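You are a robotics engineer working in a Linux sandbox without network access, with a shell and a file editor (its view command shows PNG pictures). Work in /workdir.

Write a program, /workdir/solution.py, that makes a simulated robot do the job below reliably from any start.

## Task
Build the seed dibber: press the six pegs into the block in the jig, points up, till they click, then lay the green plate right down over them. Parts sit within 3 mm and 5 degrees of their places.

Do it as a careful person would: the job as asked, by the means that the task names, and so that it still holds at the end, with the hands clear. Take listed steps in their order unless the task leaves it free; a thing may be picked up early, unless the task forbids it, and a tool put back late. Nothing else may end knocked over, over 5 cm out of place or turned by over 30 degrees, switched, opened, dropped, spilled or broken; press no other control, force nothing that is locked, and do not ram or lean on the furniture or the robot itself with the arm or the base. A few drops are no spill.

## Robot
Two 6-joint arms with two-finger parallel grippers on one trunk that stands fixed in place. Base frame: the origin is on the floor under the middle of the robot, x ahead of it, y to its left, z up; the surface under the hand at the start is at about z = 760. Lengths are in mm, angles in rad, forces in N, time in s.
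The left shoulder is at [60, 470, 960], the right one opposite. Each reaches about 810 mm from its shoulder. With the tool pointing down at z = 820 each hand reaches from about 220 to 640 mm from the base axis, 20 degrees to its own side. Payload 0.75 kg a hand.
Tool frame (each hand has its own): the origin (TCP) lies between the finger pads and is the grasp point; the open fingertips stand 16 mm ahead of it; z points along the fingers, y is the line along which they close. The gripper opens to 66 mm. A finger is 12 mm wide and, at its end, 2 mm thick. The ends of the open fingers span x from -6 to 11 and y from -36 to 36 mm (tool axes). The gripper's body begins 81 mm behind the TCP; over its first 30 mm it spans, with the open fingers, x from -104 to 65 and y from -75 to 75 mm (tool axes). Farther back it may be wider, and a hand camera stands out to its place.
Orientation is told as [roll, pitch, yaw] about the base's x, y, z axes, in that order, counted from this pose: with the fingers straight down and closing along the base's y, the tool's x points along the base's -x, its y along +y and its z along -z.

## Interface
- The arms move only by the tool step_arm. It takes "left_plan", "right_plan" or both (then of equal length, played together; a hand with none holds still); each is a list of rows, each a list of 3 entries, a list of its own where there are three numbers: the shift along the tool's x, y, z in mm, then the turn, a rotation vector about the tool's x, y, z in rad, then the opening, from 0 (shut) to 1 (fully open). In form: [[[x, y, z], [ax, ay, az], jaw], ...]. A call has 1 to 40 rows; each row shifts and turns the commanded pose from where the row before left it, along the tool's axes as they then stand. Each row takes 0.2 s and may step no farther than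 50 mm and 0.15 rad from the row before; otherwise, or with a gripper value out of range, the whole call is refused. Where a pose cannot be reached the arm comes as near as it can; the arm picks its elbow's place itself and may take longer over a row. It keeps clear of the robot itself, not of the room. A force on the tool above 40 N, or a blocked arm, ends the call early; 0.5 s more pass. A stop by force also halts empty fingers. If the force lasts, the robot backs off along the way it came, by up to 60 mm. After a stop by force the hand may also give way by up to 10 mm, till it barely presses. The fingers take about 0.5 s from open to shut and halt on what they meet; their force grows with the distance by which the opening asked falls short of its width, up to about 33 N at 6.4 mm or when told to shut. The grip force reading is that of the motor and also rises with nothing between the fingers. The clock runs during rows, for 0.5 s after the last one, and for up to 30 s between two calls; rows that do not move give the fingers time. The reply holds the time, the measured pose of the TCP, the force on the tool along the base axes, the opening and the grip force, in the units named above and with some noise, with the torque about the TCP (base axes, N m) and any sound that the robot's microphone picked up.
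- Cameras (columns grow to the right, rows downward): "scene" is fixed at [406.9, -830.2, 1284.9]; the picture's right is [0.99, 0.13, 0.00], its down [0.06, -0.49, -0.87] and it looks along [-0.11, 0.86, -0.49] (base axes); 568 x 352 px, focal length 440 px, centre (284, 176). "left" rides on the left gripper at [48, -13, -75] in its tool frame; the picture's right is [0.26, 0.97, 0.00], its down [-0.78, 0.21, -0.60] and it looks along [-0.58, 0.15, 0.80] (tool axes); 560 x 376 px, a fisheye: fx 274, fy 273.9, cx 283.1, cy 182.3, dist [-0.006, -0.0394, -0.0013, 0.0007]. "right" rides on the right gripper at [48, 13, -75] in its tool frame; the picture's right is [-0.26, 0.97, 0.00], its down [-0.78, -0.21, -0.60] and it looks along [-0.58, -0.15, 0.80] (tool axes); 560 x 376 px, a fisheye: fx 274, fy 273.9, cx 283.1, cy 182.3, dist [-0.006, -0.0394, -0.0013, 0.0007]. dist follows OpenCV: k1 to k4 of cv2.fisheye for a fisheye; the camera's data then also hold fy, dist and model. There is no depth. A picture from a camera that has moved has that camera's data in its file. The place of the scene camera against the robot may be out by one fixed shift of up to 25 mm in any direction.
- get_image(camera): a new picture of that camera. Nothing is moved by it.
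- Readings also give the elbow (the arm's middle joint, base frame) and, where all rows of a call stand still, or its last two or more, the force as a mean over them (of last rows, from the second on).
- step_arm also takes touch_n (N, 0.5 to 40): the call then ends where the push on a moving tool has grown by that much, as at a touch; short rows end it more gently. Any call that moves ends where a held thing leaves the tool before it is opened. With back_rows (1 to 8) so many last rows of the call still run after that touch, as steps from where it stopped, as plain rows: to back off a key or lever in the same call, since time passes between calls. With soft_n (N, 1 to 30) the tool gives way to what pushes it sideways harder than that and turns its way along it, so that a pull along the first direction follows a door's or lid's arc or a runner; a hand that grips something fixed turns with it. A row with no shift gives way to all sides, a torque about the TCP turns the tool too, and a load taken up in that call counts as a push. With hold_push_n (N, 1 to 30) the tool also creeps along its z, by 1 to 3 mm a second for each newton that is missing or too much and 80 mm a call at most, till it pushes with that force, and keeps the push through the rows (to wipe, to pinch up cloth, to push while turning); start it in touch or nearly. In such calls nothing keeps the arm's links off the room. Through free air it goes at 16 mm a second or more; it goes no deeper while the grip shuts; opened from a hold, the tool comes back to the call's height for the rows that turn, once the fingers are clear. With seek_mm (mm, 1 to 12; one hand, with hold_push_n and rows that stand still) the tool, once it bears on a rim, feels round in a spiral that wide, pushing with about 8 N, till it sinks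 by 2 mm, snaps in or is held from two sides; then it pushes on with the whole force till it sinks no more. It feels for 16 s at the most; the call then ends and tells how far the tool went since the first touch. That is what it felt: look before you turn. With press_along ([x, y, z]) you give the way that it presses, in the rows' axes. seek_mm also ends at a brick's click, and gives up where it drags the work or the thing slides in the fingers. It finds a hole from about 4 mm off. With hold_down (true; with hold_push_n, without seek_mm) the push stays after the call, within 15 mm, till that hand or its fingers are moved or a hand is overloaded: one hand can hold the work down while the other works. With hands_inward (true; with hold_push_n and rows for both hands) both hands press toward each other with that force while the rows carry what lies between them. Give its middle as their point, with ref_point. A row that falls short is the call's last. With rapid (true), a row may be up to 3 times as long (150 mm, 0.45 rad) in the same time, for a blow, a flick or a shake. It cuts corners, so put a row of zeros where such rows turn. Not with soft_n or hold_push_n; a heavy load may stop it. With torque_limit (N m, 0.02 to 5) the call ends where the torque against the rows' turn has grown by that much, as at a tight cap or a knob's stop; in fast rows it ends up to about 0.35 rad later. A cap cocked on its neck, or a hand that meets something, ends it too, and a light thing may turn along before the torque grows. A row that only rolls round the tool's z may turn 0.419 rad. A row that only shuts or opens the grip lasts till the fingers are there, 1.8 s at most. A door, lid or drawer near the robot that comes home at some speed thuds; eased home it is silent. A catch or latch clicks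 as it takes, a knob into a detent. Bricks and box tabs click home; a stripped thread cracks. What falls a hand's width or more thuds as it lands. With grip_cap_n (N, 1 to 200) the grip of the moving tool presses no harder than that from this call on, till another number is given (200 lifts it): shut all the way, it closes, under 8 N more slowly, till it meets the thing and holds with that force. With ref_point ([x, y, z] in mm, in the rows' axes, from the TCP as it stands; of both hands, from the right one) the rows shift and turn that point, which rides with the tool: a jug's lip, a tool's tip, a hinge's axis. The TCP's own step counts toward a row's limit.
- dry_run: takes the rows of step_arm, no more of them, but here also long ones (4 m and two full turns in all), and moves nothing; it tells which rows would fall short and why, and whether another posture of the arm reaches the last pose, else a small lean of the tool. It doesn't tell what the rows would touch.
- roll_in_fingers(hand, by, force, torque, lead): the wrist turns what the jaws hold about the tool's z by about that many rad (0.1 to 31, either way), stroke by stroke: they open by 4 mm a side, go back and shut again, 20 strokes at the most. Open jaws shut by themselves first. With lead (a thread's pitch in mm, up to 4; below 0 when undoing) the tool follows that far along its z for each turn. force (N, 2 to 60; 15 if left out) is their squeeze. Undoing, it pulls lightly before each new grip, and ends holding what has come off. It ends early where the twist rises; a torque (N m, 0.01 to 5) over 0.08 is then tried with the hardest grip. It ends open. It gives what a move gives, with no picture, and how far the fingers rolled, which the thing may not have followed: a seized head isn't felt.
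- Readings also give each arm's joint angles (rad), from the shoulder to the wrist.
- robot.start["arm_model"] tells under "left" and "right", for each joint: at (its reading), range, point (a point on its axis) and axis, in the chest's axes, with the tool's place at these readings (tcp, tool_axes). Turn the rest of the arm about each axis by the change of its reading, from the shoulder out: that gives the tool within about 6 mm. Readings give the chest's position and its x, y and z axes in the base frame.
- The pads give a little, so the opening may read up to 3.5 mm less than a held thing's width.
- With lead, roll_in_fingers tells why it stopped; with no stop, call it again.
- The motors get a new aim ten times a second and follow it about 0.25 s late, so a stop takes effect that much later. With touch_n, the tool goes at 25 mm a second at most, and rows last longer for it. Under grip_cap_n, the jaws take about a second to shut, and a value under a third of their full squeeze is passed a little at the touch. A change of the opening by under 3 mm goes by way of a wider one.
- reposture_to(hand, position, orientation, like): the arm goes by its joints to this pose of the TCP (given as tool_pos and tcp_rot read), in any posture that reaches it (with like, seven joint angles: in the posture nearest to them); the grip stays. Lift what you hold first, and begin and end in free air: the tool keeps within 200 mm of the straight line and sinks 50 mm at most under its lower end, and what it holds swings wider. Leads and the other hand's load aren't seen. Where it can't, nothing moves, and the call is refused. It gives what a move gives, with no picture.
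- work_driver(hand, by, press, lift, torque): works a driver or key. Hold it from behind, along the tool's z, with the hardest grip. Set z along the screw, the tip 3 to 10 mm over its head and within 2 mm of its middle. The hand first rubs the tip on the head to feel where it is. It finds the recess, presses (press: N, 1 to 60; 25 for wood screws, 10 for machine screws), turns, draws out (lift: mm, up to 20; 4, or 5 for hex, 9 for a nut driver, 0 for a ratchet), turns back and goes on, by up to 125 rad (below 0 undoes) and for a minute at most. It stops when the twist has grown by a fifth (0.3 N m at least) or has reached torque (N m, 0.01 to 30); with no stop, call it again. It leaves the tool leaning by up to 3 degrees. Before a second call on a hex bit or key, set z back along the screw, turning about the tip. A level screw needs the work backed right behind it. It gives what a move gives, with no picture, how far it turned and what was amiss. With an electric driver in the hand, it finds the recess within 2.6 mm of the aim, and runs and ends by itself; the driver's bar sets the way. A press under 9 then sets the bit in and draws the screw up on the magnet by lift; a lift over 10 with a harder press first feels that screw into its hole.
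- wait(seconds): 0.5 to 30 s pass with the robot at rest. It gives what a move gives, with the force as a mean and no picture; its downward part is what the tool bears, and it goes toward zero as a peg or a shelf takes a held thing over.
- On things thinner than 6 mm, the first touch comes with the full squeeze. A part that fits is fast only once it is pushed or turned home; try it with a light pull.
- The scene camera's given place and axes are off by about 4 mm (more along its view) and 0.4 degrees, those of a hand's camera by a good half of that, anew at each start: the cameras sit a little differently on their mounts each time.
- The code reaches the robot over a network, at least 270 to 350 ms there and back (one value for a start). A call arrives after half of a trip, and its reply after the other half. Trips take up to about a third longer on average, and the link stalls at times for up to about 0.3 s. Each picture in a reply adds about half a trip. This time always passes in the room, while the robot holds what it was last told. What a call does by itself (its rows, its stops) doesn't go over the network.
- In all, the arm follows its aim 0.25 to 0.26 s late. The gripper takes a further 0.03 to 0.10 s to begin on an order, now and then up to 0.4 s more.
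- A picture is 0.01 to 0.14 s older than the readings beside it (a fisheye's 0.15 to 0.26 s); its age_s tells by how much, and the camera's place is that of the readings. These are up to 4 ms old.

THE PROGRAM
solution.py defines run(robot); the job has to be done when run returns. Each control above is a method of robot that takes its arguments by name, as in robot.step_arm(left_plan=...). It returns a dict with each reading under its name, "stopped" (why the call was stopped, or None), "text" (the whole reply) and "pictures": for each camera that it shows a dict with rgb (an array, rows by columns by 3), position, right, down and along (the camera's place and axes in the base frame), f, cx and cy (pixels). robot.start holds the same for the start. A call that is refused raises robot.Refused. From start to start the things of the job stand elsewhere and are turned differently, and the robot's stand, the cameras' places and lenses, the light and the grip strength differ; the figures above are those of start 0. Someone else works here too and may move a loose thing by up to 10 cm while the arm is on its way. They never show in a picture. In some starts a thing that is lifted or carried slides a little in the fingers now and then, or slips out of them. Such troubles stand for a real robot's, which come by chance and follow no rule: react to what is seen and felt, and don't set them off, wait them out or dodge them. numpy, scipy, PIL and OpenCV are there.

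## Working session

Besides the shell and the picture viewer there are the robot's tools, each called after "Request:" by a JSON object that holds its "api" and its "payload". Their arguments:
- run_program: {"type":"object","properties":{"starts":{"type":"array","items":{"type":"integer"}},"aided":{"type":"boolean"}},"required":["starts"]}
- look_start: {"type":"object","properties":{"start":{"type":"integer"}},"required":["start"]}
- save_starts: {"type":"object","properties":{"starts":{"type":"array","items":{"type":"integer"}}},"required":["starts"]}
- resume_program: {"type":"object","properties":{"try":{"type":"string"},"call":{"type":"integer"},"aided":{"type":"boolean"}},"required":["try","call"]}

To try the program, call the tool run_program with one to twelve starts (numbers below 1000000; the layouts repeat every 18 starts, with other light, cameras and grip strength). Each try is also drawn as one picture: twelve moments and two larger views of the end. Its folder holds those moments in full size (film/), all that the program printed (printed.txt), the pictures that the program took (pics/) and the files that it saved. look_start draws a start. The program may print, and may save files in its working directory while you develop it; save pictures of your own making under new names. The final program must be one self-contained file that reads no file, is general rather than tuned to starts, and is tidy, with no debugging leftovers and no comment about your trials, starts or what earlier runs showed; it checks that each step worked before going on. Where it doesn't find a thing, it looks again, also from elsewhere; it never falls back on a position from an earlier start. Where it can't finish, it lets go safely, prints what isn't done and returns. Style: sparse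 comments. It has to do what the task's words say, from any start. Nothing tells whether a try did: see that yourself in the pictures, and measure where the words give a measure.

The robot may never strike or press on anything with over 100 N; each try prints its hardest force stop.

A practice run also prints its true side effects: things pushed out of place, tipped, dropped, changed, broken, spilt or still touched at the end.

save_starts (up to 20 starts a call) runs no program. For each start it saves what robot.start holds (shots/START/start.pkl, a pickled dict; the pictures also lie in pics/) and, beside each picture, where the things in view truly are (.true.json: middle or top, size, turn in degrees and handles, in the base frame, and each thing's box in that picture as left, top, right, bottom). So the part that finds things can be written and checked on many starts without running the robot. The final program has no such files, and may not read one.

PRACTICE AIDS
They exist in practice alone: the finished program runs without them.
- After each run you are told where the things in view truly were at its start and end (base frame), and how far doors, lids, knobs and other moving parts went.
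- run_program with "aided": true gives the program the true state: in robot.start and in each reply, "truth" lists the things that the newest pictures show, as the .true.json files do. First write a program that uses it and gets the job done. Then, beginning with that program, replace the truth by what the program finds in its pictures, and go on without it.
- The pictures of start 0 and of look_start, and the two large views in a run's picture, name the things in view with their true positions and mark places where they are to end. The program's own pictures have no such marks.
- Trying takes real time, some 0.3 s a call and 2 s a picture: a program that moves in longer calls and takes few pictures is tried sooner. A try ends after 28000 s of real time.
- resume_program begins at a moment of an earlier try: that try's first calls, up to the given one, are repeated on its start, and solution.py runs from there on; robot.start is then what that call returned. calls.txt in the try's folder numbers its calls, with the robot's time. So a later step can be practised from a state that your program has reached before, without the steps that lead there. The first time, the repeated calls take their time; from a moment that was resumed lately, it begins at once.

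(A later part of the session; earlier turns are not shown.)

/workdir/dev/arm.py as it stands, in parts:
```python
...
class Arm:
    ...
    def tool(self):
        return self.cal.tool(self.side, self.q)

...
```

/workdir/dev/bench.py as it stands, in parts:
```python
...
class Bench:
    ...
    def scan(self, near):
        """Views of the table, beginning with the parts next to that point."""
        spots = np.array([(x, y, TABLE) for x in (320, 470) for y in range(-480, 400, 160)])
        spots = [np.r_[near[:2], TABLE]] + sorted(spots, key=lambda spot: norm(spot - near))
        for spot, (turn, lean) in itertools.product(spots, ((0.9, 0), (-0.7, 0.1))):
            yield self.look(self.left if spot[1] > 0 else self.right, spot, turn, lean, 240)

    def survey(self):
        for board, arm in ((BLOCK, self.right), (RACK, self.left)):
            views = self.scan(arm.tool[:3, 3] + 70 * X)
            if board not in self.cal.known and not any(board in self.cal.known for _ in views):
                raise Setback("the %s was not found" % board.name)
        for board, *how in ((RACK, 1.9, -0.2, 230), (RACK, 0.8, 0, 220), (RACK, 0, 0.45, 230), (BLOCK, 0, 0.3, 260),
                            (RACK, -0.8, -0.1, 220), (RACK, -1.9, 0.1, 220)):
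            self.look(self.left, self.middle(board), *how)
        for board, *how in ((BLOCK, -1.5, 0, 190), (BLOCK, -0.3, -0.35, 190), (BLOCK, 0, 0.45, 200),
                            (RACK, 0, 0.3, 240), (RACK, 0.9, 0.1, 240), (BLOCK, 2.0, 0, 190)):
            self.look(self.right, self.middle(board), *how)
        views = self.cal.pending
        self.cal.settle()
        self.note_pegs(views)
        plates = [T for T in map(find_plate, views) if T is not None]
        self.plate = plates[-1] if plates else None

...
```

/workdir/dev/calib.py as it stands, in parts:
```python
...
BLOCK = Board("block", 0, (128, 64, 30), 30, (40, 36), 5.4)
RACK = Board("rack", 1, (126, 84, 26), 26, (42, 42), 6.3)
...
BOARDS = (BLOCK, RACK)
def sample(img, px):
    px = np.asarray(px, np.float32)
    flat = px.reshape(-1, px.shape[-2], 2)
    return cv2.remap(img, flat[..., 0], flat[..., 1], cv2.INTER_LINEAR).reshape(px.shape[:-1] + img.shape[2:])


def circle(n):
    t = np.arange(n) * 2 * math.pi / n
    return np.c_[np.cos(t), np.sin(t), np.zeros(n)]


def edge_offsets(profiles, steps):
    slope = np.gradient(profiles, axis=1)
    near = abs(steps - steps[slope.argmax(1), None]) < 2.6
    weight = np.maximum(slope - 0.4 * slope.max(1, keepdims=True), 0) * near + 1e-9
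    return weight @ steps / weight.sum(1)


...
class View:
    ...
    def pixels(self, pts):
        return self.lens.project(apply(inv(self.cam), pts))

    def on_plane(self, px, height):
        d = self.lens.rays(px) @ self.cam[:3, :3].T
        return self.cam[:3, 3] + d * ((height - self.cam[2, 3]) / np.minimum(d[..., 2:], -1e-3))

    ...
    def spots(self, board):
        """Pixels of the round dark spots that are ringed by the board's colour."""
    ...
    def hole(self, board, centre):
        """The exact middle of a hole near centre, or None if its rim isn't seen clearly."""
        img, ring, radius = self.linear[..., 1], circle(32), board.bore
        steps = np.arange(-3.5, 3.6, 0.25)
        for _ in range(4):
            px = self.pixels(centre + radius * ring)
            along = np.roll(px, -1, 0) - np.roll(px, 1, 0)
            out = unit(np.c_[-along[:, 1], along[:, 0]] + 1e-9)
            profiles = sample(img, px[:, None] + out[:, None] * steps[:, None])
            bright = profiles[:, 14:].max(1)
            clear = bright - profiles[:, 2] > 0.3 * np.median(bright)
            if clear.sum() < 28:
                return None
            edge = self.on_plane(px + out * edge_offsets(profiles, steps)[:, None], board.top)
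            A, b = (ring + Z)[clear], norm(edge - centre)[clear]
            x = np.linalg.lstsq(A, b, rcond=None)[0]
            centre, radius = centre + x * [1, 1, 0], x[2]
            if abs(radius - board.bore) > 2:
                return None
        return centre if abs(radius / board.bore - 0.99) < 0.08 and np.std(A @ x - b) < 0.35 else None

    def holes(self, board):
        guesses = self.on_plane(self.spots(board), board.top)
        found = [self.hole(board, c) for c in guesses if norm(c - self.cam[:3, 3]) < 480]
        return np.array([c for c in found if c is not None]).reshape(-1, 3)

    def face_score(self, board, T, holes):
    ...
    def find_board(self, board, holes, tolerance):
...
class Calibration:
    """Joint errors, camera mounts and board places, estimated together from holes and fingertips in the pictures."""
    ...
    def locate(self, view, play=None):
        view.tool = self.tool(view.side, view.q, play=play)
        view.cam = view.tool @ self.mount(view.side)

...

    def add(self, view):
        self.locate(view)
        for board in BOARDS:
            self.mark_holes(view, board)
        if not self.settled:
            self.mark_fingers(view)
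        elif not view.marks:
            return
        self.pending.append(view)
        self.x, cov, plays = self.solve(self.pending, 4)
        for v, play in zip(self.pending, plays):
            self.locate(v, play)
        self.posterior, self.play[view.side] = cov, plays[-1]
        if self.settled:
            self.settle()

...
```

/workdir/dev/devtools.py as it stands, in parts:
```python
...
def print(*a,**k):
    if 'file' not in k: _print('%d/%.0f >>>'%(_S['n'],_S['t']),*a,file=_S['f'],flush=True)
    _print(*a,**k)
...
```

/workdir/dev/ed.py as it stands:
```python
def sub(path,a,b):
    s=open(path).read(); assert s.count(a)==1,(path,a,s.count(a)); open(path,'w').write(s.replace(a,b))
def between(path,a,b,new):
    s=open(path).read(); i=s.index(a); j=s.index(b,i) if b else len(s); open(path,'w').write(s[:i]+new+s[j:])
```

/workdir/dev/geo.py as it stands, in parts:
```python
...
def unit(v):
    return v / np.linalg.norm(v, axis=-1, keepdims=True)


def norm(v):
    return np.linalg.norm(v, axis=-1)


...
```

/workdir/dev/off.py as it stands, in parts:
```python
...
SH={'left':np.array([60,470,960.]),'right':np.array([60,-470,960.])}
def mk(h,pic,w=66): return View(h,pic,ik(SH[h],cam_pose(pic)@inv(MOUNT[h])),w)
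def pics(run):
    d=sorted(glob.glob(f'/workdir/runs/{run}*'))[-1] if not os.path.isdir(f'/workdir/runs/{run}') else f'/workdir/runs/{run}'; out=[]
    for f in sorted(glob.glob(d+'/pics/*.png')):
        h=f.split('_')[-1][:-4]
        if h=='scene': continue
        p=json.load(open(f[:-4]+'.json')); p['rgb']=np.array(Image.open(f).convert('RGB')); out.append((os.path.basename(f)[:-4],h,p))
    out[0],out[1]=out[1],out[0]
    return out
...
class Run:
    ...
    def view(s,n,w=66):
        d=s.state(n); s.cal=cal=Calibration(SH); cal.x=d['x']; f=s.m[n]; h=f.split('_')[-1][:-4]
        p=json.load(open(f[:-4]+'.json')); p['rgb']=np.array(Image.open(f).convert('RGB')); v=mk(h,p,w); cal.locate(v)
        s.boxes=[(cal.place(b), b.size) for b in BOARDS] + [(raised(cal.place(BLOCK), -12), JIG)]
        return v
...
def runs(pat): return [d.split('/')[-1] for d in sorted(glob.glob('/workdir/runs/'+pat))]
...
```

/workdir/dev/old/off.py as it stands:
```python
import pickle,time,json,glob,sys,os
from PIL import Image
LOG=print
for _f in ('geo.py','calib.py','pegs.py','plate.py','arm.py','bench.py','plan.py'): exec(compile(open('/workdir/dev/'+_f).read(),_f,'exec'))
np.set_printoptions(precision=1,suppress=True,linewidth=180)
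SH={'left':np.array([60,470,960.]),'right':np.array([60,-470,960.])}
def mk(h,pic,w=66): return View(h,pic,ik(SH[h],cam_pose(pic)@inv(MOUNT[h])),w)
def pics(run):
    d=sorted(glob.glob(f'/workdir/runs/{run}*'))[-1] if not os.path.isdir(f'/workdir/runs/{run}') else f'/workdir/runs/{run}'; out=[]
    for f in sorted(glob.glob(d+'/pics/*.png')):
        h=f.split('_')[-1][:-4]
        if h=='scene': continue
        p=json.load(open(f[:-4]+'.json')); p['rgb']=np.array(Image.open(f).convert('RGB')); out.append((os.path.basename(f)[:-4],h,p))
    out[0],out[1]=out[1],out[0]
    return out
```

```bash
cd /workdir/dev; export OMP_NUM_THREADS=1; cat > t23.py <<'E'
exec(open('off.py').read())
LOG=lambda *a:0
for run in runs(sys.argv[1]):
    cal=Calibration(SH); print('==',run)
    for n,h,p in pics(run)[:int(sys.argv[2])]:
        v=mk(h,p); cal.locate(v); s=''
        for b in BOARDS:
            H=v.holes(b); T=v.find_board(b,H,5.0) if len(H) else None
            s+=' | %s spots %d holes %d %s'%(b.name,len(v.spots(b)),len(H),None if T is None else T[:2,3])
        print(n,v.tool[:3,3],len(v.cache['spots']),s); cal.add(v)
E
python3 t23.py 023_start33 18; python3 t23.py 019_start25 10; python3 t23.py 017_start0 4;  python3 t23.py 019_start26 4; python3 t23.py 020_start30 4; cat mc.sh mont.py
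```

```text
== 023_start33
000_right [ 377.2 -179.   984. ] 34  | block spots 6 holes 4 None | rack spots 6 holes 0 None
000_left [335.  116.7 982.5] 24  | block spots 2 holes 2 None | rack spots 8 holes 3 None
004_right [ 433.1 -216.8  903.2] 30  | block spots 7 holes 1 None | rack spots 4 holes 0 None
006_right [ 394.6 -164.   905. ] 37  | block spots 5 holes 4 None | rack spots 6 holes 0 None
009_right [ 455.9 -197.3  906.4] 37  | block spots 8 holes 2 None | rack spots 5 holes 0 None
012_right [ 418.5 -145.3  901.7] 31  | block spots 6 holes 4 [459.8 -85.8] | rack spots 6 holes 0 None
016_left [388.7 468.  903.7] 21  | block spots 0 holes 0 None | rack spots 0 holes 0 None
018_left [350.4 526.6 904.8] 20  | block spots 0 holes 0 None | rack spots 3 holes 0 None
021_left [444.5 290.2 907.8] 24  | block spots 1 holes 0 None | rack spots 0 holes 0 None
024_left [432.5 359.4 902.4] 19  | block spots 1 holes 0 None | rack spots 0 holes 0 None
026_left [290.5 294.9 910.1] 24  | block spots 0 holes 0 None | rack spots 3 holes 2 None
029_left [290.5 365.9 905.1] 22  | block spots 1 holes 0 None | rack spots 5 holes 2 None
032_left [434.1 139.1 900.5] 23  | block spots 1 holes 1 None | rack spots 7 holes 3 None
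034_left [445.8 208.1 899.6] 29  | block spots 0 holes 0 None | rack spots 10 holes 5 [450.8  55.7]
038_left [451.6  44.1 928.9] 27  | block spots 0 holes 0 None | rack spots 11 holes 5 [466.4  50. ]
040_left [431.9  46.1 912.7] 33  | block spots 6 holes 5 [ 464.  -103.2] | rack spots 9 holes 5 [467.1  51.5]
043_left [391.8 110.1 896.9] 27  | block spots 1 holes 1 None | rack spots 11 holes 5 [467.1  50.2]
045_left [399.  -35.4 936. ] 32  | block spots 6 holes 6 [ 464.4 -103.9] | rack spots 7 holes 3 None
== 019_start25
000_right [ 437.4 -314.7 1010.2] 26  | block spots 3 holes 1 None | rack spots 1 holes 0 None
000_left [ 273.6  100.7 1067.9] 33  | block spots 4 holes 0 None | rack spots 15 holes 4 [391.5 104.3]
004_right [ 482.5 -347.3  903.3] 22  | block spots 1 holes 0 None | rack spots 2 holes 0 None
006_right [ 462.7 -283.3  904.9] 31  | block spots 1 holes 0 None | rack spots 5 holes 0 None
009_right [ 444.6 -351.5  907.8] 22  | block spots 2 holes 0 None | rack spots 2 holes 0 None
011_right [ 425.3 -290.7  905.4] 24  | block spots 0 holes 0 None | rack spots 4 holes 0 None
014_right [ 455.4 -198.1  905.6] 34  | block spots 7 holes 3 None | rack spots 3 holes 0 None
016_right [ 418.1 -145.   900.7] 33  | block spots 6 holes 6 [ 417.9 -107.8] | rack spots 4 holes 0 None
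020_left [388.5  82.4 921.3] 21  | block spots 3 holes 0 None | rack spots 8 holes 4 [384.1  93. ]
023_left [352.3  76.7 913.1] 28  | block spots 4 holes 2 None | rack spots 10 holes 4 [383.   86.2]
== 017_start0
000_right [ 325.6 -140.1 1062.8] 36  | block spots 1 holes 1 None | rack spots 7 holes 0 None
000_left [ 333.7  119.5 1052.5] 41  | block spots 0 holes 0 None | rack spots 13 holes 4 [465.4 197.1]
004_right [ 387.1 -179.9  904. ] 26  | block spots 5 holes 5 [471.6 -50.4] | rack spots 5 holes 1 None
008_left [475.2 178.8 925.6] 28  | block spots 0 holes 0 None | rack spots 8 holes 4 [470.3 184.6]
== 019_start26
000_right [ 314.  -163.2 1093.9] 34  | block spots 2 holes 2 None | rack spots 11 holes 0 None
000_left [ 279.5   79.3 1054.9] 39  | block spots 4 holes 4 None | rack spots 8 holes 4 [374.1 119. ]
004_right [ 374.8 -202.3  903.8] 29  | block spots 8 holes 6 [410.2 -88.3] | rack spots 3 holes 0 None
008_left [412.2 128.9 924.3] 22  | block spots 0 holes 0 None | rack spots 7 holes 4 [409.2 141. ]
== 020_start30
000_right [ 320.9 -149.1 1010.6] 33  | block spots 5 holes 4 None | rack spots 10 holes 4 [384.8 124.8]
000_left [ 270.6  106.  1082.2] 35  | block spots 4 holes 0 None | rack spots 12 holes 4 [385.4  98.8]
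004_right [ 380.8 -192.7  902.8] 38  | block spots 11 holes 6 [412.7 -99. ] | rack spots 5 holes 2 None
008_left [390.9 105.7 923.1] 24  | block spots 3 holes 0 None | rack spots 8 holes 4 [385.9 114. ]
#!/bin/bash
# montage by call numbers
cd /workdir/dev; python3 mont.py $1 $(python3 pic.py $1 $2) $3 $4
import sys,glob
from PIL import Image,ImageDraw
d=sorted(glob.glob(f'/workdir/runs/{sys.argv[1]}*'))[0]
F=sorted(glob.glob(d+'/pics/*.png')); sel=eval('F['+sys.argv[2]+']') if ':' in sys.argv[2] else [f for n in sys.argv[2].split(',') for f in F if f.split('/')[-1].startswith('%03d'%int(n))]
box=tuple(map(int,sys.argv[3].split(','))) if len(sys.argv)>3 else (0,0,560,376); z=float(sys.argv[4]) if len(sys.argv)>4 else 1
w,h=int((box[2]-box[0])*z),int((box[3]-box[1])*z); c=min(len(sel),max(1,1700//w))
W=Image.new('RGB',(w*c,h*((len(sel)+c-1)//c)))
for i,f in enumerate(sel):
    m=Image.open(f).convert('RGB').crop(box).resize((w,h),Image.BICUBIC).point(lambda v:255*(v/255)**0.75); ImageDraw.Draw(m).text((3,3),f.split('/')[-1],fill=(255,0,0)); W.paste(m,(w*(i%c),h*(i//c)))
W.save('/workdir/pics/m1.png')
```

```bash
cd /workdir/dev; export OMP_NUM_THREADS=1; python3 mont.py 023_start33 4,6,9,12 100,40,460,300 2.2; cat > t24.py <<'E'
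exec(open('off.py').read())
LOG=lambda *a:0
def hole(self, board, centre):
        img, ring, radius = self.linear[..., 1], circle(32), board.bore
        steps = np.arange(-3.5, 3.6, 0.25)
        for _ in range(4):
            px = self.pixels(centre + radius * ring)
            along = np.roll(px, -1, 0) - np.roll(px, 1, 0)
            out = unit(np.c_[-along[:, 1], along[:, 0]] + 1e-9)
            profiles = sample(img, px[:, None] + out[:, None] * steps[:, None])
            bright = profiles[:, 14:].max(1)
            clear = bright - profiles[:, 2] > 0.3 * np.median(bright)
            if clear.sum() < 28:
                return 'clear %d it %d'%(clear.sum(),_)
            edge = self.on_plane(px + out * edge_offsets(profiles, steps)[:, None], board.top)
            A, b = (ring + Z)[clear], norm(edge - centre)[clear]
            x = np.linalg.lstsq(A, b, rcond=None)[0]
            centre, radius = centre + x * [1, 1, 0], x[2]
            if abs(radius - board.bore) > 2:
                return 'radius %.1f'%radius
        return centre, round(radius/board.bore,2), round(np.std(A @ x - b),2)
run=runs(sys.argv[1])[0]; cal=Calibration(SH)
for n,h,p in pics(run)[:int(sys.argv[2])]:
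    v=mk(h,p); cal.locate(v); print(n)
    for px in v.spots(BLOCK): print('   ',px,hole(v,BLOCK,v.on_plane(px,BLOCK.top)))
    cal.add(v)
E
python3 t24.py 023_start33 6
```

```text
000_right
    [361.9 130.4] (array([ 473.5, -115.6,  790. ]), np.float64(1.05), np.float64(0.22))
    [356.7 100.3] (array([ 437. , -116.8,  790. ]), np.float64(1.04), np.float64(0.16))
    [393.7  93.5] (array([436.8, -74.6, 790. ]), np.float64(1.04), np.float64(0.19))
    [428.3  88.5] (array([436.4, -31.5, 790. ]), np.float64(1.06), np.float64(0.27))
    [182.2  72.1] (array([ 359.1, -283.1,  790. ]), np.float64(1.29), np.float64(0.7))
    [363.4 203.6] clear 23 it 0
000_left
    [108.5 110.9] (array([427.5, -71. , 790. ]), np.float64(0.98), np.float64(0.18))
    [ 85.  104.1] (array([ 422.9, -110.6,  790. ]), np.float64(0.97), np.float64(0.21))
004_right
    [290.9 255.5] (array([478.7, -30.9, 790. ]), np.float64(1.1), np.float64(0.36))
    [325.8 248.4] (array([440.2, -31.4, 790. ]), np.float64(1.1), np.float64(0.25))
    [278.3 228.3] (array([479.1, -76.4, 790. ]), np.float64(1.11), np.float64(0.22))
    [316.4 219.5] (array([440.9, -76.9, 790. ]), np.float64(1.1), np.float64(0.29))
    [263.4 194.7] (array([ 479.1, -120.6,  790. ]), np.float64(1.06), np.float64(0.18))
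    [304.7 184. ] (array([ 441.7, -121.4,  790. ]), np.float64(1.09), np.float64(0.2))
    [312.6 139.3] clear 1 it 0
006_right
    [355.2 140.2] (array([ 478.2, -125.1,  790. ]), np.float64(1.03), np.float64(0.16))
    [346.9 102.2] (array([ 442., -126.,  790.]), np.float64(1.02), np.float64(0.13))
    [398.  91.] (array([442.3, -84.1, 790. ]), np.float64(1.04), np.float64(0.14))
    [444.5  82.8] (array([442.7, -40.9, 790. ]), np.float64(1.06), np.float64(0.18))
    [123.5  78.5] clear 27 it 0
009_right
    [308.2 235.6] (array([476.9, -33.8, 790. ]), np.float64(1.12), np.float64(0.17))
    [344.7 227.1] (array([438.5, -34.4, 790. ]), np.float64(1.1), np.float64(0.3))
    [296.3 204.1] (array([477.7, -78.8, 790. ]), np.float64(1.1), np.float64(0.25))
    [336.8 194.4] (array([439.8, -79.6, 790. ]), np.float64(1.08), np.float64(0.24))
    [282.3 166. ] (array([ 478.3, -122.7,  790. ]), np.float64(1.07), np.float64(0.2))
    [326.2 154.4] (array([ 440.9, -123.5,  790. ]), np.float64(1.07), np.float64(0.12))
    [334.2 107.9] clear 11 it 0
    [165.5 150.3] clear 22 it 0
012_right
    [327.1 123.9] (array([ 478.1, -126.4,  790. ]), np.float64(1.01), np.float64(0.12))
    [426.9 100.8] clear 22 it 0
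    [314.4  81.9] (array([ 441.7, -127.5,  790. ]), np.float64(1.02), np.float64(0.12))
    [97.9 71.2] (array([ 368. , -277.2,  790. ]), np.float64(1.18), np.float64(0.61))
    [370.7  68.4] (array([441.7, -86. , 790. ]), np.float64(1.04), np.float64(0.12))
    [423.4  59. ] (array([441.6, -43.3, 790. ]), np.float64(1.06), np.float64(0.16))
```

View /workdir/pics/m1.png

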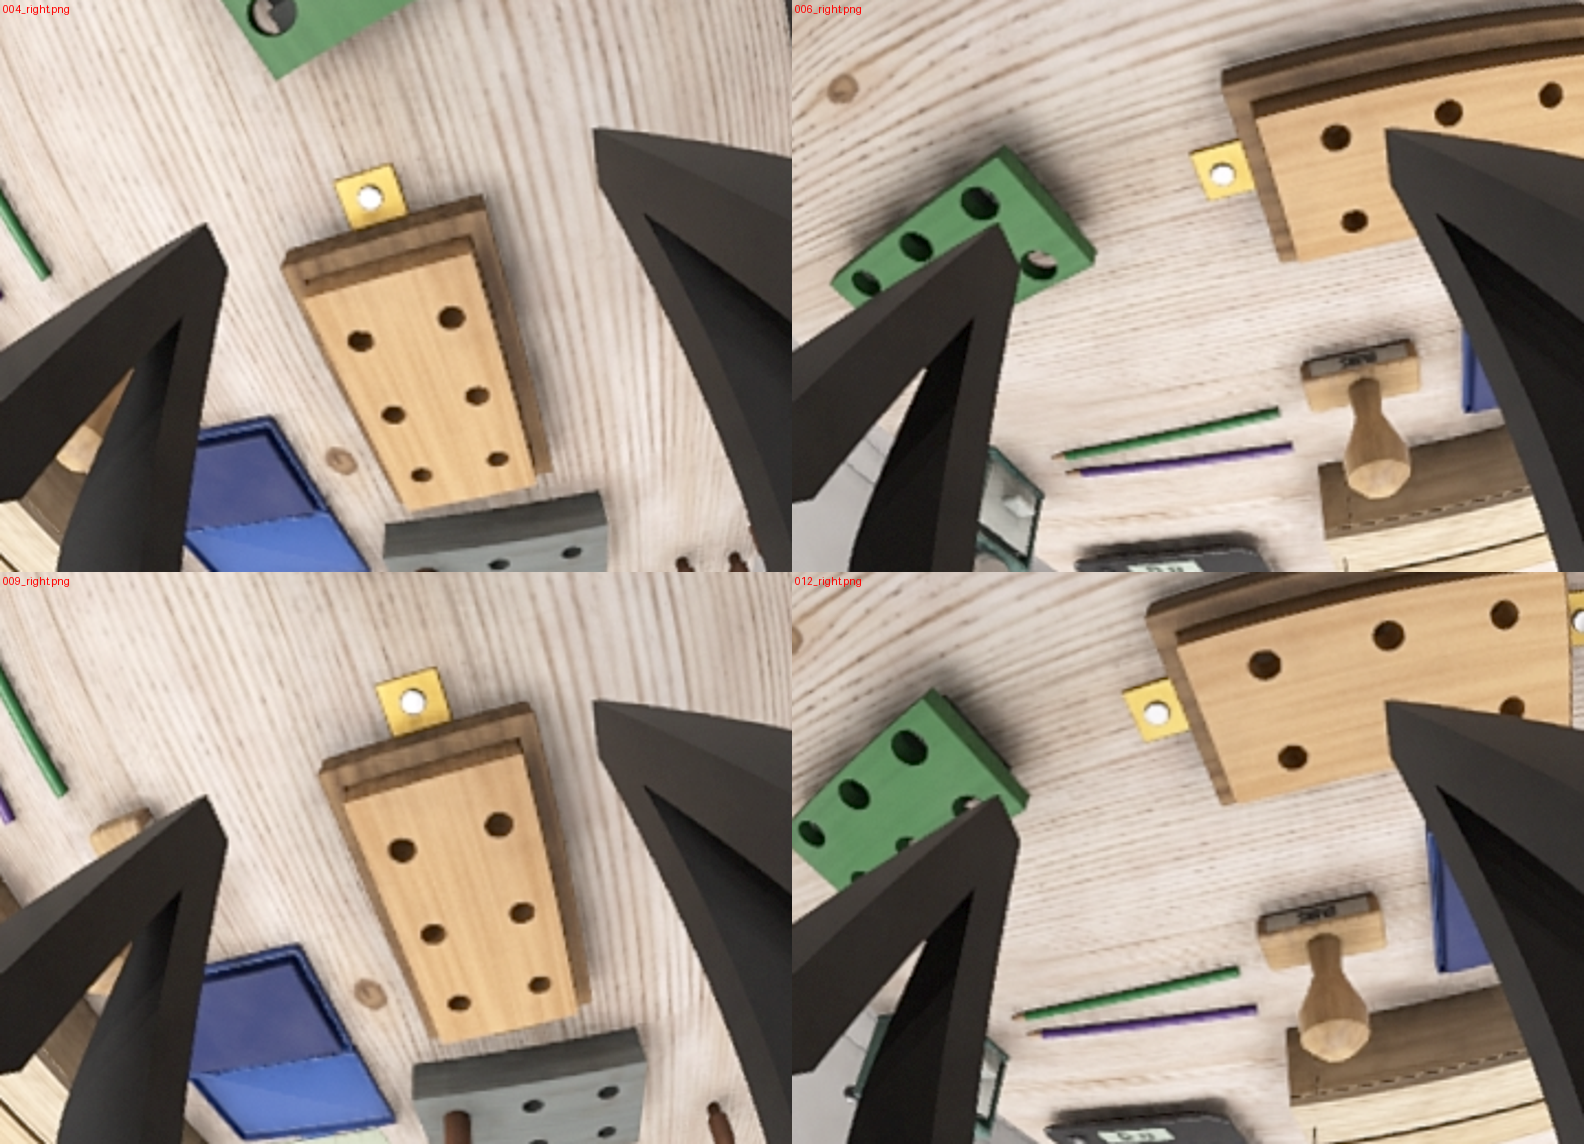

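```bash
cd /workdir/dev; export OMP_NUM_THREADS=1; mkdir -p old3; cp geo.py calib.py pegs.py plate.py arm.py bench.py plan.py job.py old3/; grep -n "\.holes(\|\.hole(" *.py | grep -v "^t[0-9]"; cat pegs.py plate.py
```

```text
calib.py:135:        found = [self.hole(board, c) for c in guesses if norm(c - self.cam[:3, 3]) < 480]
calib.py:289:        holes = view.holes(board)
exp7.py:6:        return pose(J.holes(BLOCK)[2]+Z*z+o-Rr@h0.foot,Rr)
exp7.py:7:    def rep(t): print(t,R.reply['time'],apply(R.tool,h0.foot)-J.holes(BLOCK)[2],R.force,R.opening,said(R.reply),R.reply['stopped'])
exp7.py:9:        v=R.view(); cal.add(v); p=fit_peg([v],h0.moved(v.tool),boxes,(3,3,3,.1,.1)); h=p.moved(inv(v.tool)); print('   peg',p.foot-J.holes(BLOCK)[2],h.at(24),h.axis*57.3,p.support)


PEG_LENGTH, TENON, PEG_RADIUS = 52.0, 12.0, 7.5
PEG_PARTS = (((0, 4.1), (1.2, 5.0), (TENON, 5.0)), ((TENON, PEG_RADIUS), (32, PEG_RADIUS), (PEG_LENGTH, 1.7)))
STATIONS = np.linspace(3, 49, 12)
STATION_RADII = np.interp(STATIONS, *np.array(PEG_PARTS[0] + PEG_PARTS[1]).T)
FINGERTIP, GRIP_POINT, GRIP_HEIGHT = np.array([3.4, 0, 16]), np.array([3.4, 0, 12.5]), 22.0


class Peg:
    def __init__(self, foot, axis=Z):
        self.foot, self.axis = np.array(foot, float), unit(np.array(axis, float))

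    def at(self, height):
        return self.foot + np.multiply.outer(height, self.axis)

    def moved(self, T):
        return Peg(apply(T, self.foot), T[:3, :3] @ self.axis)

    def frame(self):
        side = unit(np.cross(self.axis, X) if abs(self.axis[2]) > 0.7 else np.cross(Z, self.axis))
        return pose(self.foot, np.c_[np.cross(side, self.axis), side, self.axis])

    @property
    def tilt(self):
        return math.degrees(math.acos(np.clip(self.axis[2], -1, 1)))

    @property
    def upright(self):
        return self.tilt < 20


def masks(view):
    """Where the picture has the pegs' colour, and where fingers or the lens' rim hide the room."""
    if "masks" not in view.cache:
        grid = np.stack(np.meshgrid(np.arange(260, 520, 10), np.arange(-400, 300, 10), [TABLE]), -1).reshape(-1, 3)
        c = sample(view.smooth, view.pixels(grid))
        c = c[(c.min(1) > 120) & (c[:, 2] > 0.7 * c[:, 0]) & (c.max(1) < 248)]
        c = c[c[:, 1] >= np.percentile(c[:, 1], 40)] if len(c) > 20 else np.array([[1.08, 1, 0.92]])
        r, g, b = np.moveaxis(view.smooth / np.median(c / c[:, 1:2], 0) + 2, -1, 0)
        red, yellow = np.log(r / g), np.log(g / b)
        peg = ((red > 0.15) & (yellow < 1.08 * red) & (g < 125) & (r > 10)).astype(np.uint8)
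        blind = cv2.circle(np.ones_like(peg), (int(view.lens.c[0]), 100), 170, 0, -1)
        for sign, (a, b) in itertools.product((-1, 1), itertools.pairwise(slices(hand_parts(view.opening)[0]))):
            corners = [(x, sign * y, z) for z, *span in (a, b) for x in span[:2] for y in span[2:]]
            px = view.lens.project(apply(inv(view.cam) @ view.tool, corners))
            cv2.fillConvexPoly(blind, cv2.convexHull(px.astype(np.int32)), 1)
        blind = cv2.dilate(blind, np.ones((5, 5))) & (abs(r - g) < 0.1 * g + 4) & (view.smooth.max(2) < 100)
        blind = cv2.dilate(cv2.medianBlur(blind, 5), np.ones((5, 5)))
        blind[[0, -1]] = blind[:, [0, -1]] = 1
        view.cache["masks"] = cv2.medianBlur(peg, 3), blind
    return view.cache["masks"]


def hidden(view, pts, boxes):
    out = sample(1 - masks(view)[1], view.pixels(pts)) == 0
    for T, size in boxes:
        p, eye = apply(inv(T), pts), apply(inv(T), view.cam[:3, 3])
        d = eye - p + 1e-9
        a, b = (size * [-0.5, -0.5, -1] - p) / d, (size * [0.5, 0.5, 0] - p) / d
        out |= np.maximum(np.minimum(a, b).max(-1), 1e-4) < np.maximum(a, b).min(-1)
    return out


def hulls(view, peg):
    out = []
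    for part in PEG_PARTS:
        pts = np.vstack([circle(40) * r + Z * h for h, r in part])
        px = view.pixels(apply(peg.frame(), pts)).astype(np.float32)
        order = cv2.convexHull(px, returnPoints=False).ravel()
        out.append((pts[order], px[order]))
    return out


def outline(view, peg):
    """Points of the peg's silhouette in its own frame, with their outward directions in the picture."""
    parts, pts, normals = hulls(view, peg), [], []
    for (corners, px), (_, other) in zip(parts, parts[::-1]):
        sides = np.roll(px, -1, 0) - px + 1e-9
        ends = np.cumsum(norm(sides))
        for s in np.arange(0, ends[-1], max(2.0, ends[-1] / 60)):
            i = int(np.searchsorted(ends, s))
            u = 1 - (ends[i] - s) / norm(sides[i])
            if cv2.pointPolygonTest(other, (px[i] + u * sides[i]).tolist(), True) < -1:
                pts.append(corners[i] * (1 - u) + corners[(i + 1) % len(px)] * u)
                normals.append([sides[i, 1], -sides[i, 0]])
    return np.array(pts).reshape(-1, 3), unit(np.array(normals).reshape(-1, 2))


def outline_edges(view, peg, boxes, reach):
    pts, out = outline(view, peg)
    if not len(pts):
        return pts, out, out, 0
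    if "pallor" not in view.cache:
        r, g, _ = np.moveaxis(np.log(cv2.GaussianBlur(view.linear, (0, 0), 0.6) + 6), -1, 0)
        view.cache["pallor"] = 3.5 * g - 2.5 * r
    world = apply(peg.frame(), pts)
    px = view.pixels(world)
    edge = view.edges(view.cache["pallor"], px, out, reach)
    inner, outer = (sample(view.cache["pallor"], edge + out * d) for d in (-2.5, 2))
    near_peg = sample(cv2.dilate(masks(view)[0], np.ones((5, 5))), edge - 2 * out) > 0
    open_ = ~hidden(view, world, boxes) & (sample(masks(view)[1], edge) == 0)
    open_ &= sample(view.linear[..., 1], edge + 2 * out) >= view.cache.get("darkest", 4)
    good = open_ & near_peg & (outer > inner + 0.5) & (norm(edge - px) < reach - 0.8)
    return pts[good], edge[good], out[good], open_.sum()


def fit_peg(views, peg, boxes, spread, reaches=(6, 4, 3)):
    """Fits the silhouette. spread: how far x, y, z (mm) and the two tilts (rad) may be off."""
    T, x, spread = peg.frame() @ pose(Z * 22), np.zeros(5), np.array(spread, float)

    def frame(x):
        d = x * spread
        return pose(d[:3]) @ T @ pose(R=rot([d[3], d[4], 0])) @ pose(-Z * 22)
    for reach in reaches:
        now = Peg([0, 0, 0]).moved(frame(x))
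        spin = inv(frame(x)) @ now.frame()
        edges = [outline_edges(v, now, boxes, reach) for v in views]

        def errors(x):
            gaps = [((v.pixels(apply(frame(x) @ spin, p)) - e) * n).sum(1) for v, (p, e, n, _) in zip(views, edges)]
            gaps = np.concatenate(gaps) / 0.5
            return np.r_[x, np.sign(gaps) * np.sqrt(np.log1p(gaps ** 2))]
        result = least_squares(errors, x, max_nfev=12, x_scale="jac")
        x = result.x
    fitted = Peg([0, 0, 0]).moved(frame(x))
    fitted.support = int((abs(result.fun[5:]) < 1.1).sum())
    fitted.share = fitted.support / max(1, sum(e[3] for e in edges))
    fitted.score = fitted.support * fitted.share
    return fitted


def clearly_best(likely, others):
    best = max(others, key=lambda peg: peg.score)
    LOG("   wide", round(likely.score), round(best.score), round(best.share, 2), best.foot - likely.foot)
    return best if best.share > 0.6 and best.score > 1.5 * likely.score + 3 else likely


def refit_peg(view, peg, boxes):
    """The resting peg as this view shows it, or None if it isn't there."""
    spread = (3, 3, 0.01, 1e-4, 1e-4) if peg.upright else (3, 3, 1, 0.15, 1e-4)

    def fit(shift):
        return fit_peg([view], peg.moved(pose(shift)), boxes, spread, (9, 5, 3))
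    fitted = fit(0 * X)
    if fitted.share < 0.6:
        fitted = clearly_best(fitted, map(fit, np.vstack([8 * circle(6), 16 * circle(12)])))
    if fitted.support >= 10 and fitted.share > 0.3:
        return fitted
    LOG("weak fit", fitted.support, fitted.share)
    return peg if sample(masks(view)[0], view.pixels(peg.at(STATIONS[4:11]))).mean() > 0.8 else None


def held_peg(view, mount, expected):
    """The peg between the fingers, in the tool's frame."""
    close = copy.copy(view)
    clear = np.zeros(view.img.shape[:2], np.uint8)
    close.cam, close.cache = mount, {"masks": (clear + 1, clear), "darkest": 10}

    def best(turn):
        fits = {slide: fit_peg([close], Peg(expected.foot - view.tool[2, :3] * slide, expected.axis), [],
                               (2, 0.6, 1.5, 0.003, turn), (12, 6, 3)) for slide in (0, 5, -5)}
        return fits[max(fits, key=lambda slide: fits[slide].support - 0.7 * abs(slide))]
    straight, turned = best(0.004), best(0.08)
    peg = turned if turned.support > 1.3 * straight.support + 4 else straight
    if peg.share < 0.7:
        axes = [rot(Y * turn) @ expected.axis for turn in np.linspace(-1.4, 1.4, 9)]
        guesses = [Peg(GRIP_POINT - height * axis, axis) for axis in axes for height in (GRIP_HEIGHT, TENON)]
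        peg = clearly_best(peg, (fit_peg([close], g, [], (3, 0.6, 3, 0.003, 0.15), (12, 6, 3)) for g in guesses))
    LOG("   held", expected.foot, "->", peg.foot - expected.foot, (peg.axis - expected.axis) * 57.3, straight.support, turned.support)
    return peg if peg.support >= 10 else expected


def absent(view, peg, boxes):
    pts = peg.at(STATIONS[3:9])
    open_ = ~hidden(view, pts, boxes) & (norm(pts - view.cam[:3, 3]) < 280)
    return open_.all() and not sample(cv2.dilate(masks(view)[0], np.ones((7, 7))), view.pixels(pts)).any()


def find_pegs(views, boxes, known=()):
    """All pegs, in any attitude, that at least two of the views agree on, apart from the known ones."""
    axes = np.vstack([circle(n) * math.sin(t) + Z * math.cos(t)
                      for t, n in ((0, 1), (0.4, 8), (0.8, 12), (1.2, 16), (math.pi / 2, 24))])
    depth, left, blobs = [], [], []
    for view in views:
        peg, blind = masks(view)
        depth.append((ndimage.distance_transform_edt(peg | blind)
                      - ndimage.distance_transform_edt(1 - (peg | blind))).astype(np.float32))
        left.append(peg.copy())
        _, labels, stats, middles = cv2.connectedComponentsWithStats(peg)
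        for i in range(1, len(stats)):
            p = view.on_plane(middles[i], TABLE + 25)
            far = norm(p - view.cam[:3, 3])
            if far < 420 and 45 < stats[i, 4] * (far / view.lens.f[0]) ** 2 < 1100 and 200 < p[0] < 680:
                blobs.append((far, view, left[-1], np.nonzero(labels == i), middles[i]))

    def judge(feet, directions):
        pts = feet[:, None] + directions[:, None] * STATIONS[:, None]
        votes = []
        for view, inside, fresh in zip(views, depth, left):
            px, far = view.pixels(pts), norm(pts - view.cam[:3, 3])
            short = np.clip(0.6 * STATION_RADII - (sample(inside, px) + 0.7) * far / view.lens.f[0], 0, 9)
            score = sample(fresh, px) - short / 4
            votes.append((score * (~hidden(view, pts, boxes) & (far < 420))).mean(1))
        return np.array(votes)

    def explain(peg):
        for view, fresh in zip(views, left):
            for _, px in hulls(view, peg):
                cv2.fillConvexPoly(fresh, px.round().astype(np.int32), 0)
                cv2.polylines(fresh, [px.round().astype(np.int32)], True, 0, 3)
    for peg in known:
        explain(peg)
    found = []
    for _, view, fresh, area, middle in sorted(blobs, key=lambda b: b[0]):
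        if fresh[area].mean() < 0.7:
            continue
        centres = np.array([view.on_plane(middle, TABLE + h) for h in np.arange(7.5, 56, 3)])
        directions = np.tile(axes, (len(centres), 1))
        feet = np.repeat(centres, len(axes), 0) - 25 * directions
        totals = judge(feet, directions).sum(0)
        if totals.max() < 0.5:
            continue
        kinds = (True, directions[:, 2] > 0.99, directions[:, 2] < 0.01)
        guesses = [Peg(feet[i], directions[i]) for i in {np.where(kind, totals, -99).argmax() for kind in kinds}]
        guesses += [Peg(g.at(50), -g.axis) for g in guesses if g.tilt > 50]
        peg = max((fit_peg(views, g, boxes, (5, 5, 5, 0.3, 0.3), (7, 5)) for g in guesses), key=lambda p: p.support)
        peg = max((fit_peg(views, Peg(peg.at(h), peg.axis), boxes, (5, 5, 5, 0.3, 0.3), (5, 3))
                   for h in ((0,) if peg.share > 0.7 else (0, -6, 6))), key=lambda p: p.support)
        votes = judge(peg.foot[None], peg.axis[None])
        if (votes > 0.3).sum() >= 2 and votes.sum() > 0.8 and peg.share > 0.45:
            found.append(peg)
            explain(peg)
    return found


def shifted(T, x):
    return T @ pose(x[:3], rot(x[3:] / 50))


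def plate_face(view):
    """Where the picture shows the plate's face, without the darker walls."""
    if "face" not in view.cache:
        green, level = PLATE.coloured(view.smooth).astype(np.uint8), view.smooth[..., 1]
        top = cv2.dilate(cv2.erode(green, np.ones((5, 5))) * level, np.ones((25, 25)))
        view.cache["face"] = green * ((level > 0.72 * top) & (top > 0))
    return view.cache["face"]


def plate_edges(holes):
    """Points on the edges of the plate's face and their directions away from it."""
    edges = [((out / 2 + u * np.cross(Z, out)) * PLATE.size, out) for out, n in ((X, 12), (Y, 24), (-X, 12), (-Y, 24))
             for u in np.linspace(-0.45, 0.45, n)]
    edges += [(hole + PLATE.bore * out, -out) for hole in PLATE.holes for out in circle(12) if holes]
    return np.array(edges).swapaxes(0, 1)


def fit_plate(views, T, spread, pegs=(), reaches=(16, 8, 3)):
    """The plate's pose from the edges of its face, and the share of them that the views confirm."""
    pts, away = plate_edges(not pegs)
    x, spread = np.zeros(6), np.array(spread, float)
    guides = [cv2.GaussianBlur(1 - plate_face(view).astype(np.float32), (0, 0), 1) for view in views]
    covers = [masks(view)[1].copy() for view in views]
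    for (view, cover), peg in itertools.product(zip(views, covers), pegs):
        for _, px in hulls(view, peg):
            cv2.fillConvexPoly(cover, px.round().astype(np.int32), 1)
            cv2.polylines(cover, [px.round().astype(np.int32)], True, 1, 7)
    for reach in reaches:
        marks = []
        for view, guide, cover in zip(views, guides, covers):
            px, ahead = (view.pixels(apply(shifted(T, x * spread), pts + d)) for d in (0, np.cross(Z, away)))
            out = unit(ahead - px + 1e-9)[:, ::-1] * [-1, 1]
            edge = view.edges(guide, px, out, reach)
            good = (sample(guide, edge + 2 * out) > sample(guide, edge - 2.5 * out) + 0.5) & (sample(cover, edge) == 0)
            marks.append((view, pts[good], edge[good], out[good]))

        def errors(x):
            gaps = [((v.pixels(apply(shifted(T, x * spread), p)) - e) * n).sum(1) for v, p, e, n in marks]
            gaps = np.concatenate(gaps) * 5 / reach
            return np.r_[x, np.sign(gaps) * np.sqrt(np.log1p(gaps ** 2))]
        result = least_squares(errors, x, max_nfev=20)
        x = result.x
    return shifted(T, x * spread), (abs(result.fun[6:]) < 1.3).sum() / len(pts) / len(views)


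def rivals(T):
    """The pose itself, and those one hole along, which fit much of the same picture."""
    return [T @ pose(X * shift) for shift in PLATE.holes[::2, 0]]


def refit_plate(view, T):
    fits = [fit_plate([view], guess, [5] * 6) for guess in rivals(T) + [pose(-8 * Z) @ T]]
    T, share = max(fits, key=lambda fit: fit[1])
    LOG("   shares", np.array([fit[1] for fit in fits]) * 10)
    return T if share > 0.4 else None


def find_plate(view):
    fits = []
    for contour in cv2.findContours(plate_face(view), cv2.RETR_EXTERNAL, cv2.CHAIN_APPROX_NONE)[0]:
        flat = view.on_plane(contour[:, 0], PLATE.top)
        middle, sides, turn = cv2.minAreaRect(flat[:, :2].astype(np.float32))
        if min(sides) < 25 or not 70 < max(sides) < 190 or norm(flat - view.cam[:3, 3]).min() > 350:
            continue
        level = pose([*middle, PLATE.top], rot(Z * math.radians(turn + 90 * (sides[0] < sides[1]))))
        signs = np.array([[1, 1, 0], [1, -1, 0], [-1, 1, 0], [-1, -1, 0]])
        corners = contour[(apply(inv(level), flat) @ signs.T).argmax(0), 0]
        for tilt in (0, -25, 25):
            x = least_squares(lambda x: (view.pixels(apply(shifted(level, x), signs * PLATE.size / 2)) - corners).ravel(),
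                              [0, 0, 0, tilt, 0, 0]).x
            fits.append(fit_plate([view], shifted(level, x), [10] * 6, reaches=(8, 5, 3)))
        fits.append(fit_plate([view], level, [10] * 6))
    T, share = max(fits, key=lambda fit: fit[1], default=(None, 0))
    LOG("find_plate", round(share, 2))
    return T if share > 0.45 else None
```

```bash
cd /workdir/dev; export OMP_NUM_THREADS=1; cat > t25.py <<'E'
exec(open('off.py').read())
LOG=lambda *a:0
for run in sum((runs(a) for a in sys.argv[1:]),[]):
    cal=Calibration(SH); s=''
    for n,h,p in pics(run)[:12]:
        v=mk(h,p); cal.add(v); s+=' %s%d%d'%(h[0],sum(m[0] is BLOCK for m in v.marks),sum(m[0] is RACK for m in v.marks))
    print('%-12s'%run,s,cal.x[:2],cal.x[3:5],flush=True)
E
(time python3 t25.py '017_*' '020_*' > /tmp/before1.txt) 2>&1 | grep real & python3 t25.py '018_*' '019_*' > /tmp/before2.txt; wait
cat > e6.py <<'E'
exec(open('ed.py').read())
sub('calib.py','''"""The exact middle of a hole near centre, or None if its rim isn't seen clearly."""''','''"""The exact middle of a hole near centre and its apparent scale, or None if its rim isn't seen clearly."""''')
sub('calib.py','''return centre if abs(radius / board.bore - 0.99) < 0.08 and np.std(A @ x - b) < 0.35 else None''','''return np.r_[centre, radius / (0.99 * board.bore)] if np.std(A @ x - b) < 0.35 else None''')
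sub('calib.py','def holes(self, board):','def holes(self, board, slack):')
sub('calib.py','''        return np.array([c for c in found if c is not None]).reshape(-1, 3)
''','''        return np.array([c for c in found if c is not None and abs(c[3] - 1) < slack]).reshape(-1, 4)

    def rescale(self, board):
        """Sets the camera's height so that the board's holes come out at their true size."""
        scales = self.holes(board, 0.2)[:, 3]
        if len(scales) > 2:
            self.cam[2, 3] = board.top + (self.cam[2, 3] - board.top) / np.median(scales)
''')
sub('calib.py','''        holes = view.holes(board)
        if not len(holes):
            return
        doubt = self.doubt(view.side, view.q, board)
''','''        self.locate(view)
        doubt = self.doubt(view.side, view.q, board)
        if doubt > 5 and not self.settled:
            view.rescale(board)
        holes = view.holes(board, 0.08)[:, :3]
        if not len(holes):
            return
''')
sub('calib.py','''    def add(self, view):
        self.locate(view)
''','''    def add(self, view):
''')
sub('bench.py','''        for board, arm in ((BLOCK, self.right), (RACK, self.left)):
            views = self.scan(arm.tool[:3, 3] + 70 * X)
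''','''        for board, hand in ((BLOCK, self.right.tool), (RACK, self.left.tool)):
            views = self.scan(hand[:3, 3] + 70 * X)
''')
E
python3 e6.py
python3 t25.py '017_*' '020_*' > /tmp/after1.txt & python3 t25.py '018_*' '019_*' > /tmp/after2.txt; wait
paste -d'\n' <(cat /tmp/before1.txt /tmp/before2.txt) <(cat /tmp/after1.txt /tmp/after2.txt)
```

```text
real	0m36.330s
017_start0    r00 l04 r50 l04 l04 l00 l62 l14 l04 r60 r50 r60 [467.5 -52.2] [472.9 184.7]
017_start0    r00 l04 r50 l04 l04 l00 l62 l14 l04 r60 r50 r60 [467.5 -52.1] [472.9 184.7]
017_start14   r30 l65 l15 l05 l00 l61 l45 l55 r60 r63 r00 r65 [ 416.  -146.7] [362.3  23.8]
017_start14   r30 l65 l15 l05 l00 l61 l45 l55 r60 r63 r00 r65 [ 416.  -146.7] [362.3  23.8]
017_start2    r63 l04 l04 l04 l04 l60 l34 l64 r60 r62 r00 r64 [ 416.7 -147.4] [349.2  16. ]
017_start2    r63 l04 l04 l04 l04 l60 l34 l64 r60 r62 r00 r64 [ 416.7 -147.4] [349.3  16. ]
017_start3    r60 l43 l13 l03 l03 l61 l53 l63 r60 r61 r00 r63 [ 415.7 -102.4] [360.   63.8]
017_start3    r60 l43 l13 l03 l03 l61 l53 l63 r60 r61 r00 r63 [ 415.7 -102.4] [360.   63.8]
017_start5    r40 l45 l05 l15 l05 l61 l45 l25 r60 r62 r00 r55 [ 421.  -149.9] [386.8  40.3]
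017_start5    r40 l45 l05 l15 l05 l61 l45 l25 r60 r62 r00 r55 [ 421.  -149.9] [386.8  40.3]
017_start6    r60 l03 l03 l03 l00 l60 l03 l33 r60 r61 r00 r43 [ 412.  -154.3] [341.9  73. ]
017_start6    r60 l03 l03 l03 l00 l60 l03 l33 r60 r61 r00 r43 [ 412.  -154.3] [341.9  73. ]
020_start27   r46 l06 l06 l46 l03 l62 l56 l16 r60 r62 r60 r36 [418.9 -49.8] [383.8 140.2]
020_start27   r46 l06 l06 l46 l03 l62 l56 l16 r60 r62 r60 r36 [418.9 -49.8] [383.8 140.2]
020_start29   r53 l04 l04 l44 l04 l61 l54 l24 r60 r61 r00 r44 [ 420.  -103.8] [387.6  96.1]
020_start29   r53 l04 l04 l44 l04 l61 l54 l24 r60 r61 r00 r44 [ 420.  -103.8] [387.6  96.1]
020_start30   r04 l04 r60 l04 l54 l00 l61 l34 l04 r60 r60 r00 [409.7 -98.7] [389.8 115. ]
020_start30   r04 l04 r60 l04 l54 l00 l61 l34 l04 r60 r60 r00 [409.7 -98.7] [389.9 115. ]
020_start31   r65 l03 l05 l05 l05 l64 l25 l45 r60 r63 r00 r65 [ 466.9 -201.1] [432.5 -11.1]
020_start31   r65 l03 l05 l05 l05 l64 l25 l45 r60 r63 r00 r65 [ 466.9 -201.1] [432.5 -11.1]
020_start33   r00 l00 r00 r00 r00 r40 l00 l00 l00 l00 l00 l00 [ 463.4 -102.9] [0. 0.]
020_start33   r40 l00 r60 r40 r60 r44 l00 l00 l00 l00 l00 l00 [ 463.7 -107.3] [466.4  47.3]
020_start34   r64 l44 l04 l34 l04 l61 l44 l14 r60 r60 r00 r54 [ 416.8 -100.4] [400.8  66. ]
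020_start34   r64 l44 l04 l34 l04 l61 l44 l14 r60 r60 r00 r54 [ 416.8 -100.4] [400.7  66. ]
018_start12   r63 l04 l04 l44 l00 l61 l34 l04 r60 r61 r00 r34 [407.8 -97.9] [388.4 115.6]
018_start12   r63 l44 l04 l44 l00 l61 l34 l04 r60 r61 r00 r34 [407.8 -98.2] [388.4 115.4]
018_start13   r44 l05 l05 l05 l05 l54 l25 l25 r60 r63 r00 r65 [ 465.5 -201.6] [431.5 -11.6]
018_start13   r40 l05 l05 l05 l05 l54 l25 l25 r60 r63 r00 r65 [ 465.6 -201.7] [431.5 -11.7]
018_start15   r00 l45 l05 l55 l05 l63 l65 l05 r60 r60 r00 r65 [ 462.7 -104. ] [465.5  50.3]
018_start15   r04 l45 l05 l55 l05 l63 l65 l05 r60 r60 r00 r65 [ 463.5 -103.9] [465.9  50.4]
018_start16   r64 l54 l04 l34 l04 l61 l64 l14 r60 r60 r00 r64 [ 416.3 -100.7] [400.1  65.7]
018_start16   r64 l54 l04 l34 l04 l61 l64 l14 r60 r60 r00 r64 [ 416.3 -100.7] [400.1  65.7]
018_start17   r30 l04 l04 l44 l04 l61 l54 l04 r60 r60 r00 r54 [ 411.7 -101.5] [401.4  62. ]
018_start17   r34 l04 l04 l44 l04 l61 l54 l04 r60 r60 r00 r54 [ 411.8 -101.5] [401.5  61.9]
018_start19   r05 l55 l15 l05 l00 l61 l65 l65 r60 r63 r00 r65 [ 413.4 -102.7] [353.3  57.7]
018_start19   r03 l55 l15 l05 l00 l61 l65 l65 r60 r63 r00 r65 [ 413.4 -102.7] [353.3  57.7]
018_start7    r60 l44 l04 l34 l04 l61 l44 l24 r60 r61 r00 r54 [421.1 -99.9] [385.8  89.9]
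018_start7    r64 l44 l04 l34 l04 l61 l44 l24 r60 r61 r00 r54 [420.8 -99.8] [385.6  90.1]
018_start8    r40 l03 l04 l44 l00 l61 l24 l04 r60 r60 r00 r14 [410.9 -99.6] [404.5 131.8]
018_start8    r40 l04 l04 l44 l00 l61 l24 l04 r60 r60 r00 r14 [410.9 -99.6] [404.6 131.8]
019_start21   r30 l03 l03 l03 l00 l62 l53 l63 r60 r61 r00 r63 [ 415.5 -101.9] [359.1  64. ]
019_start21   r30 l03 l03 l03 l00 l62 l53 l63 r60 r61 r00 r63 [ 415.5 -101.9] [359.1  64. ]
019_start22   r46 l06 l05 l16 l06 l64 l16 l26 r60 r64 r00 r66 [ 464.9 -200.8] [431.3 -10.5]
019_start22   r46 l06 l05 l16 l06 l64 l16 l26 r60 r64 r00 r66 [ 464.9 -200.8] [431.3 -10.5]
019_start25   r00 l04 r00 r00 r00 r00 r00 r60 l04 l04 l00 l61 [ 421.1 -100.8] [385.9  89.1]
019_start25   r00 l04 r00 r00 r00 r00 r50 r60 l04 l04 l00 l61 [ 421.5 -100.3] [386.1  89.6]
019_start26   r00 l04 r60 l04 l54 l00 l61 l24 l04 r60 r60 r00 [411.5 -98.2] [405.5 133.5]
019_start26   r00 l04 r60 l04 l54 l00 l61 l24 l04 r60 r60 r00 [411.5 -98.2] [405.6 133.5]
019_start27   r46 l06 l06 l46 l00 l62 l46 l16 r60 r62 r60 r36 [419.  -49.6] [384.6 140.5]
019_start27   r46 l06 l06 l46 l00 l62 l46 l16 r60 r62 r60 r36 [419.  -49.6] [384.7 140.5]
019_start28   r65 l56 l06 l46 l06 l62 l36 l26 r60 r62 r00 r56 [ 416.7 -101.6] [383.6  88.9]
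019_start28   r65 l56 l06 l46 l06 l62 l36 l26 r60 r62 r00 r56 [ 416.7 -101.6] [383.6  88.9]
```

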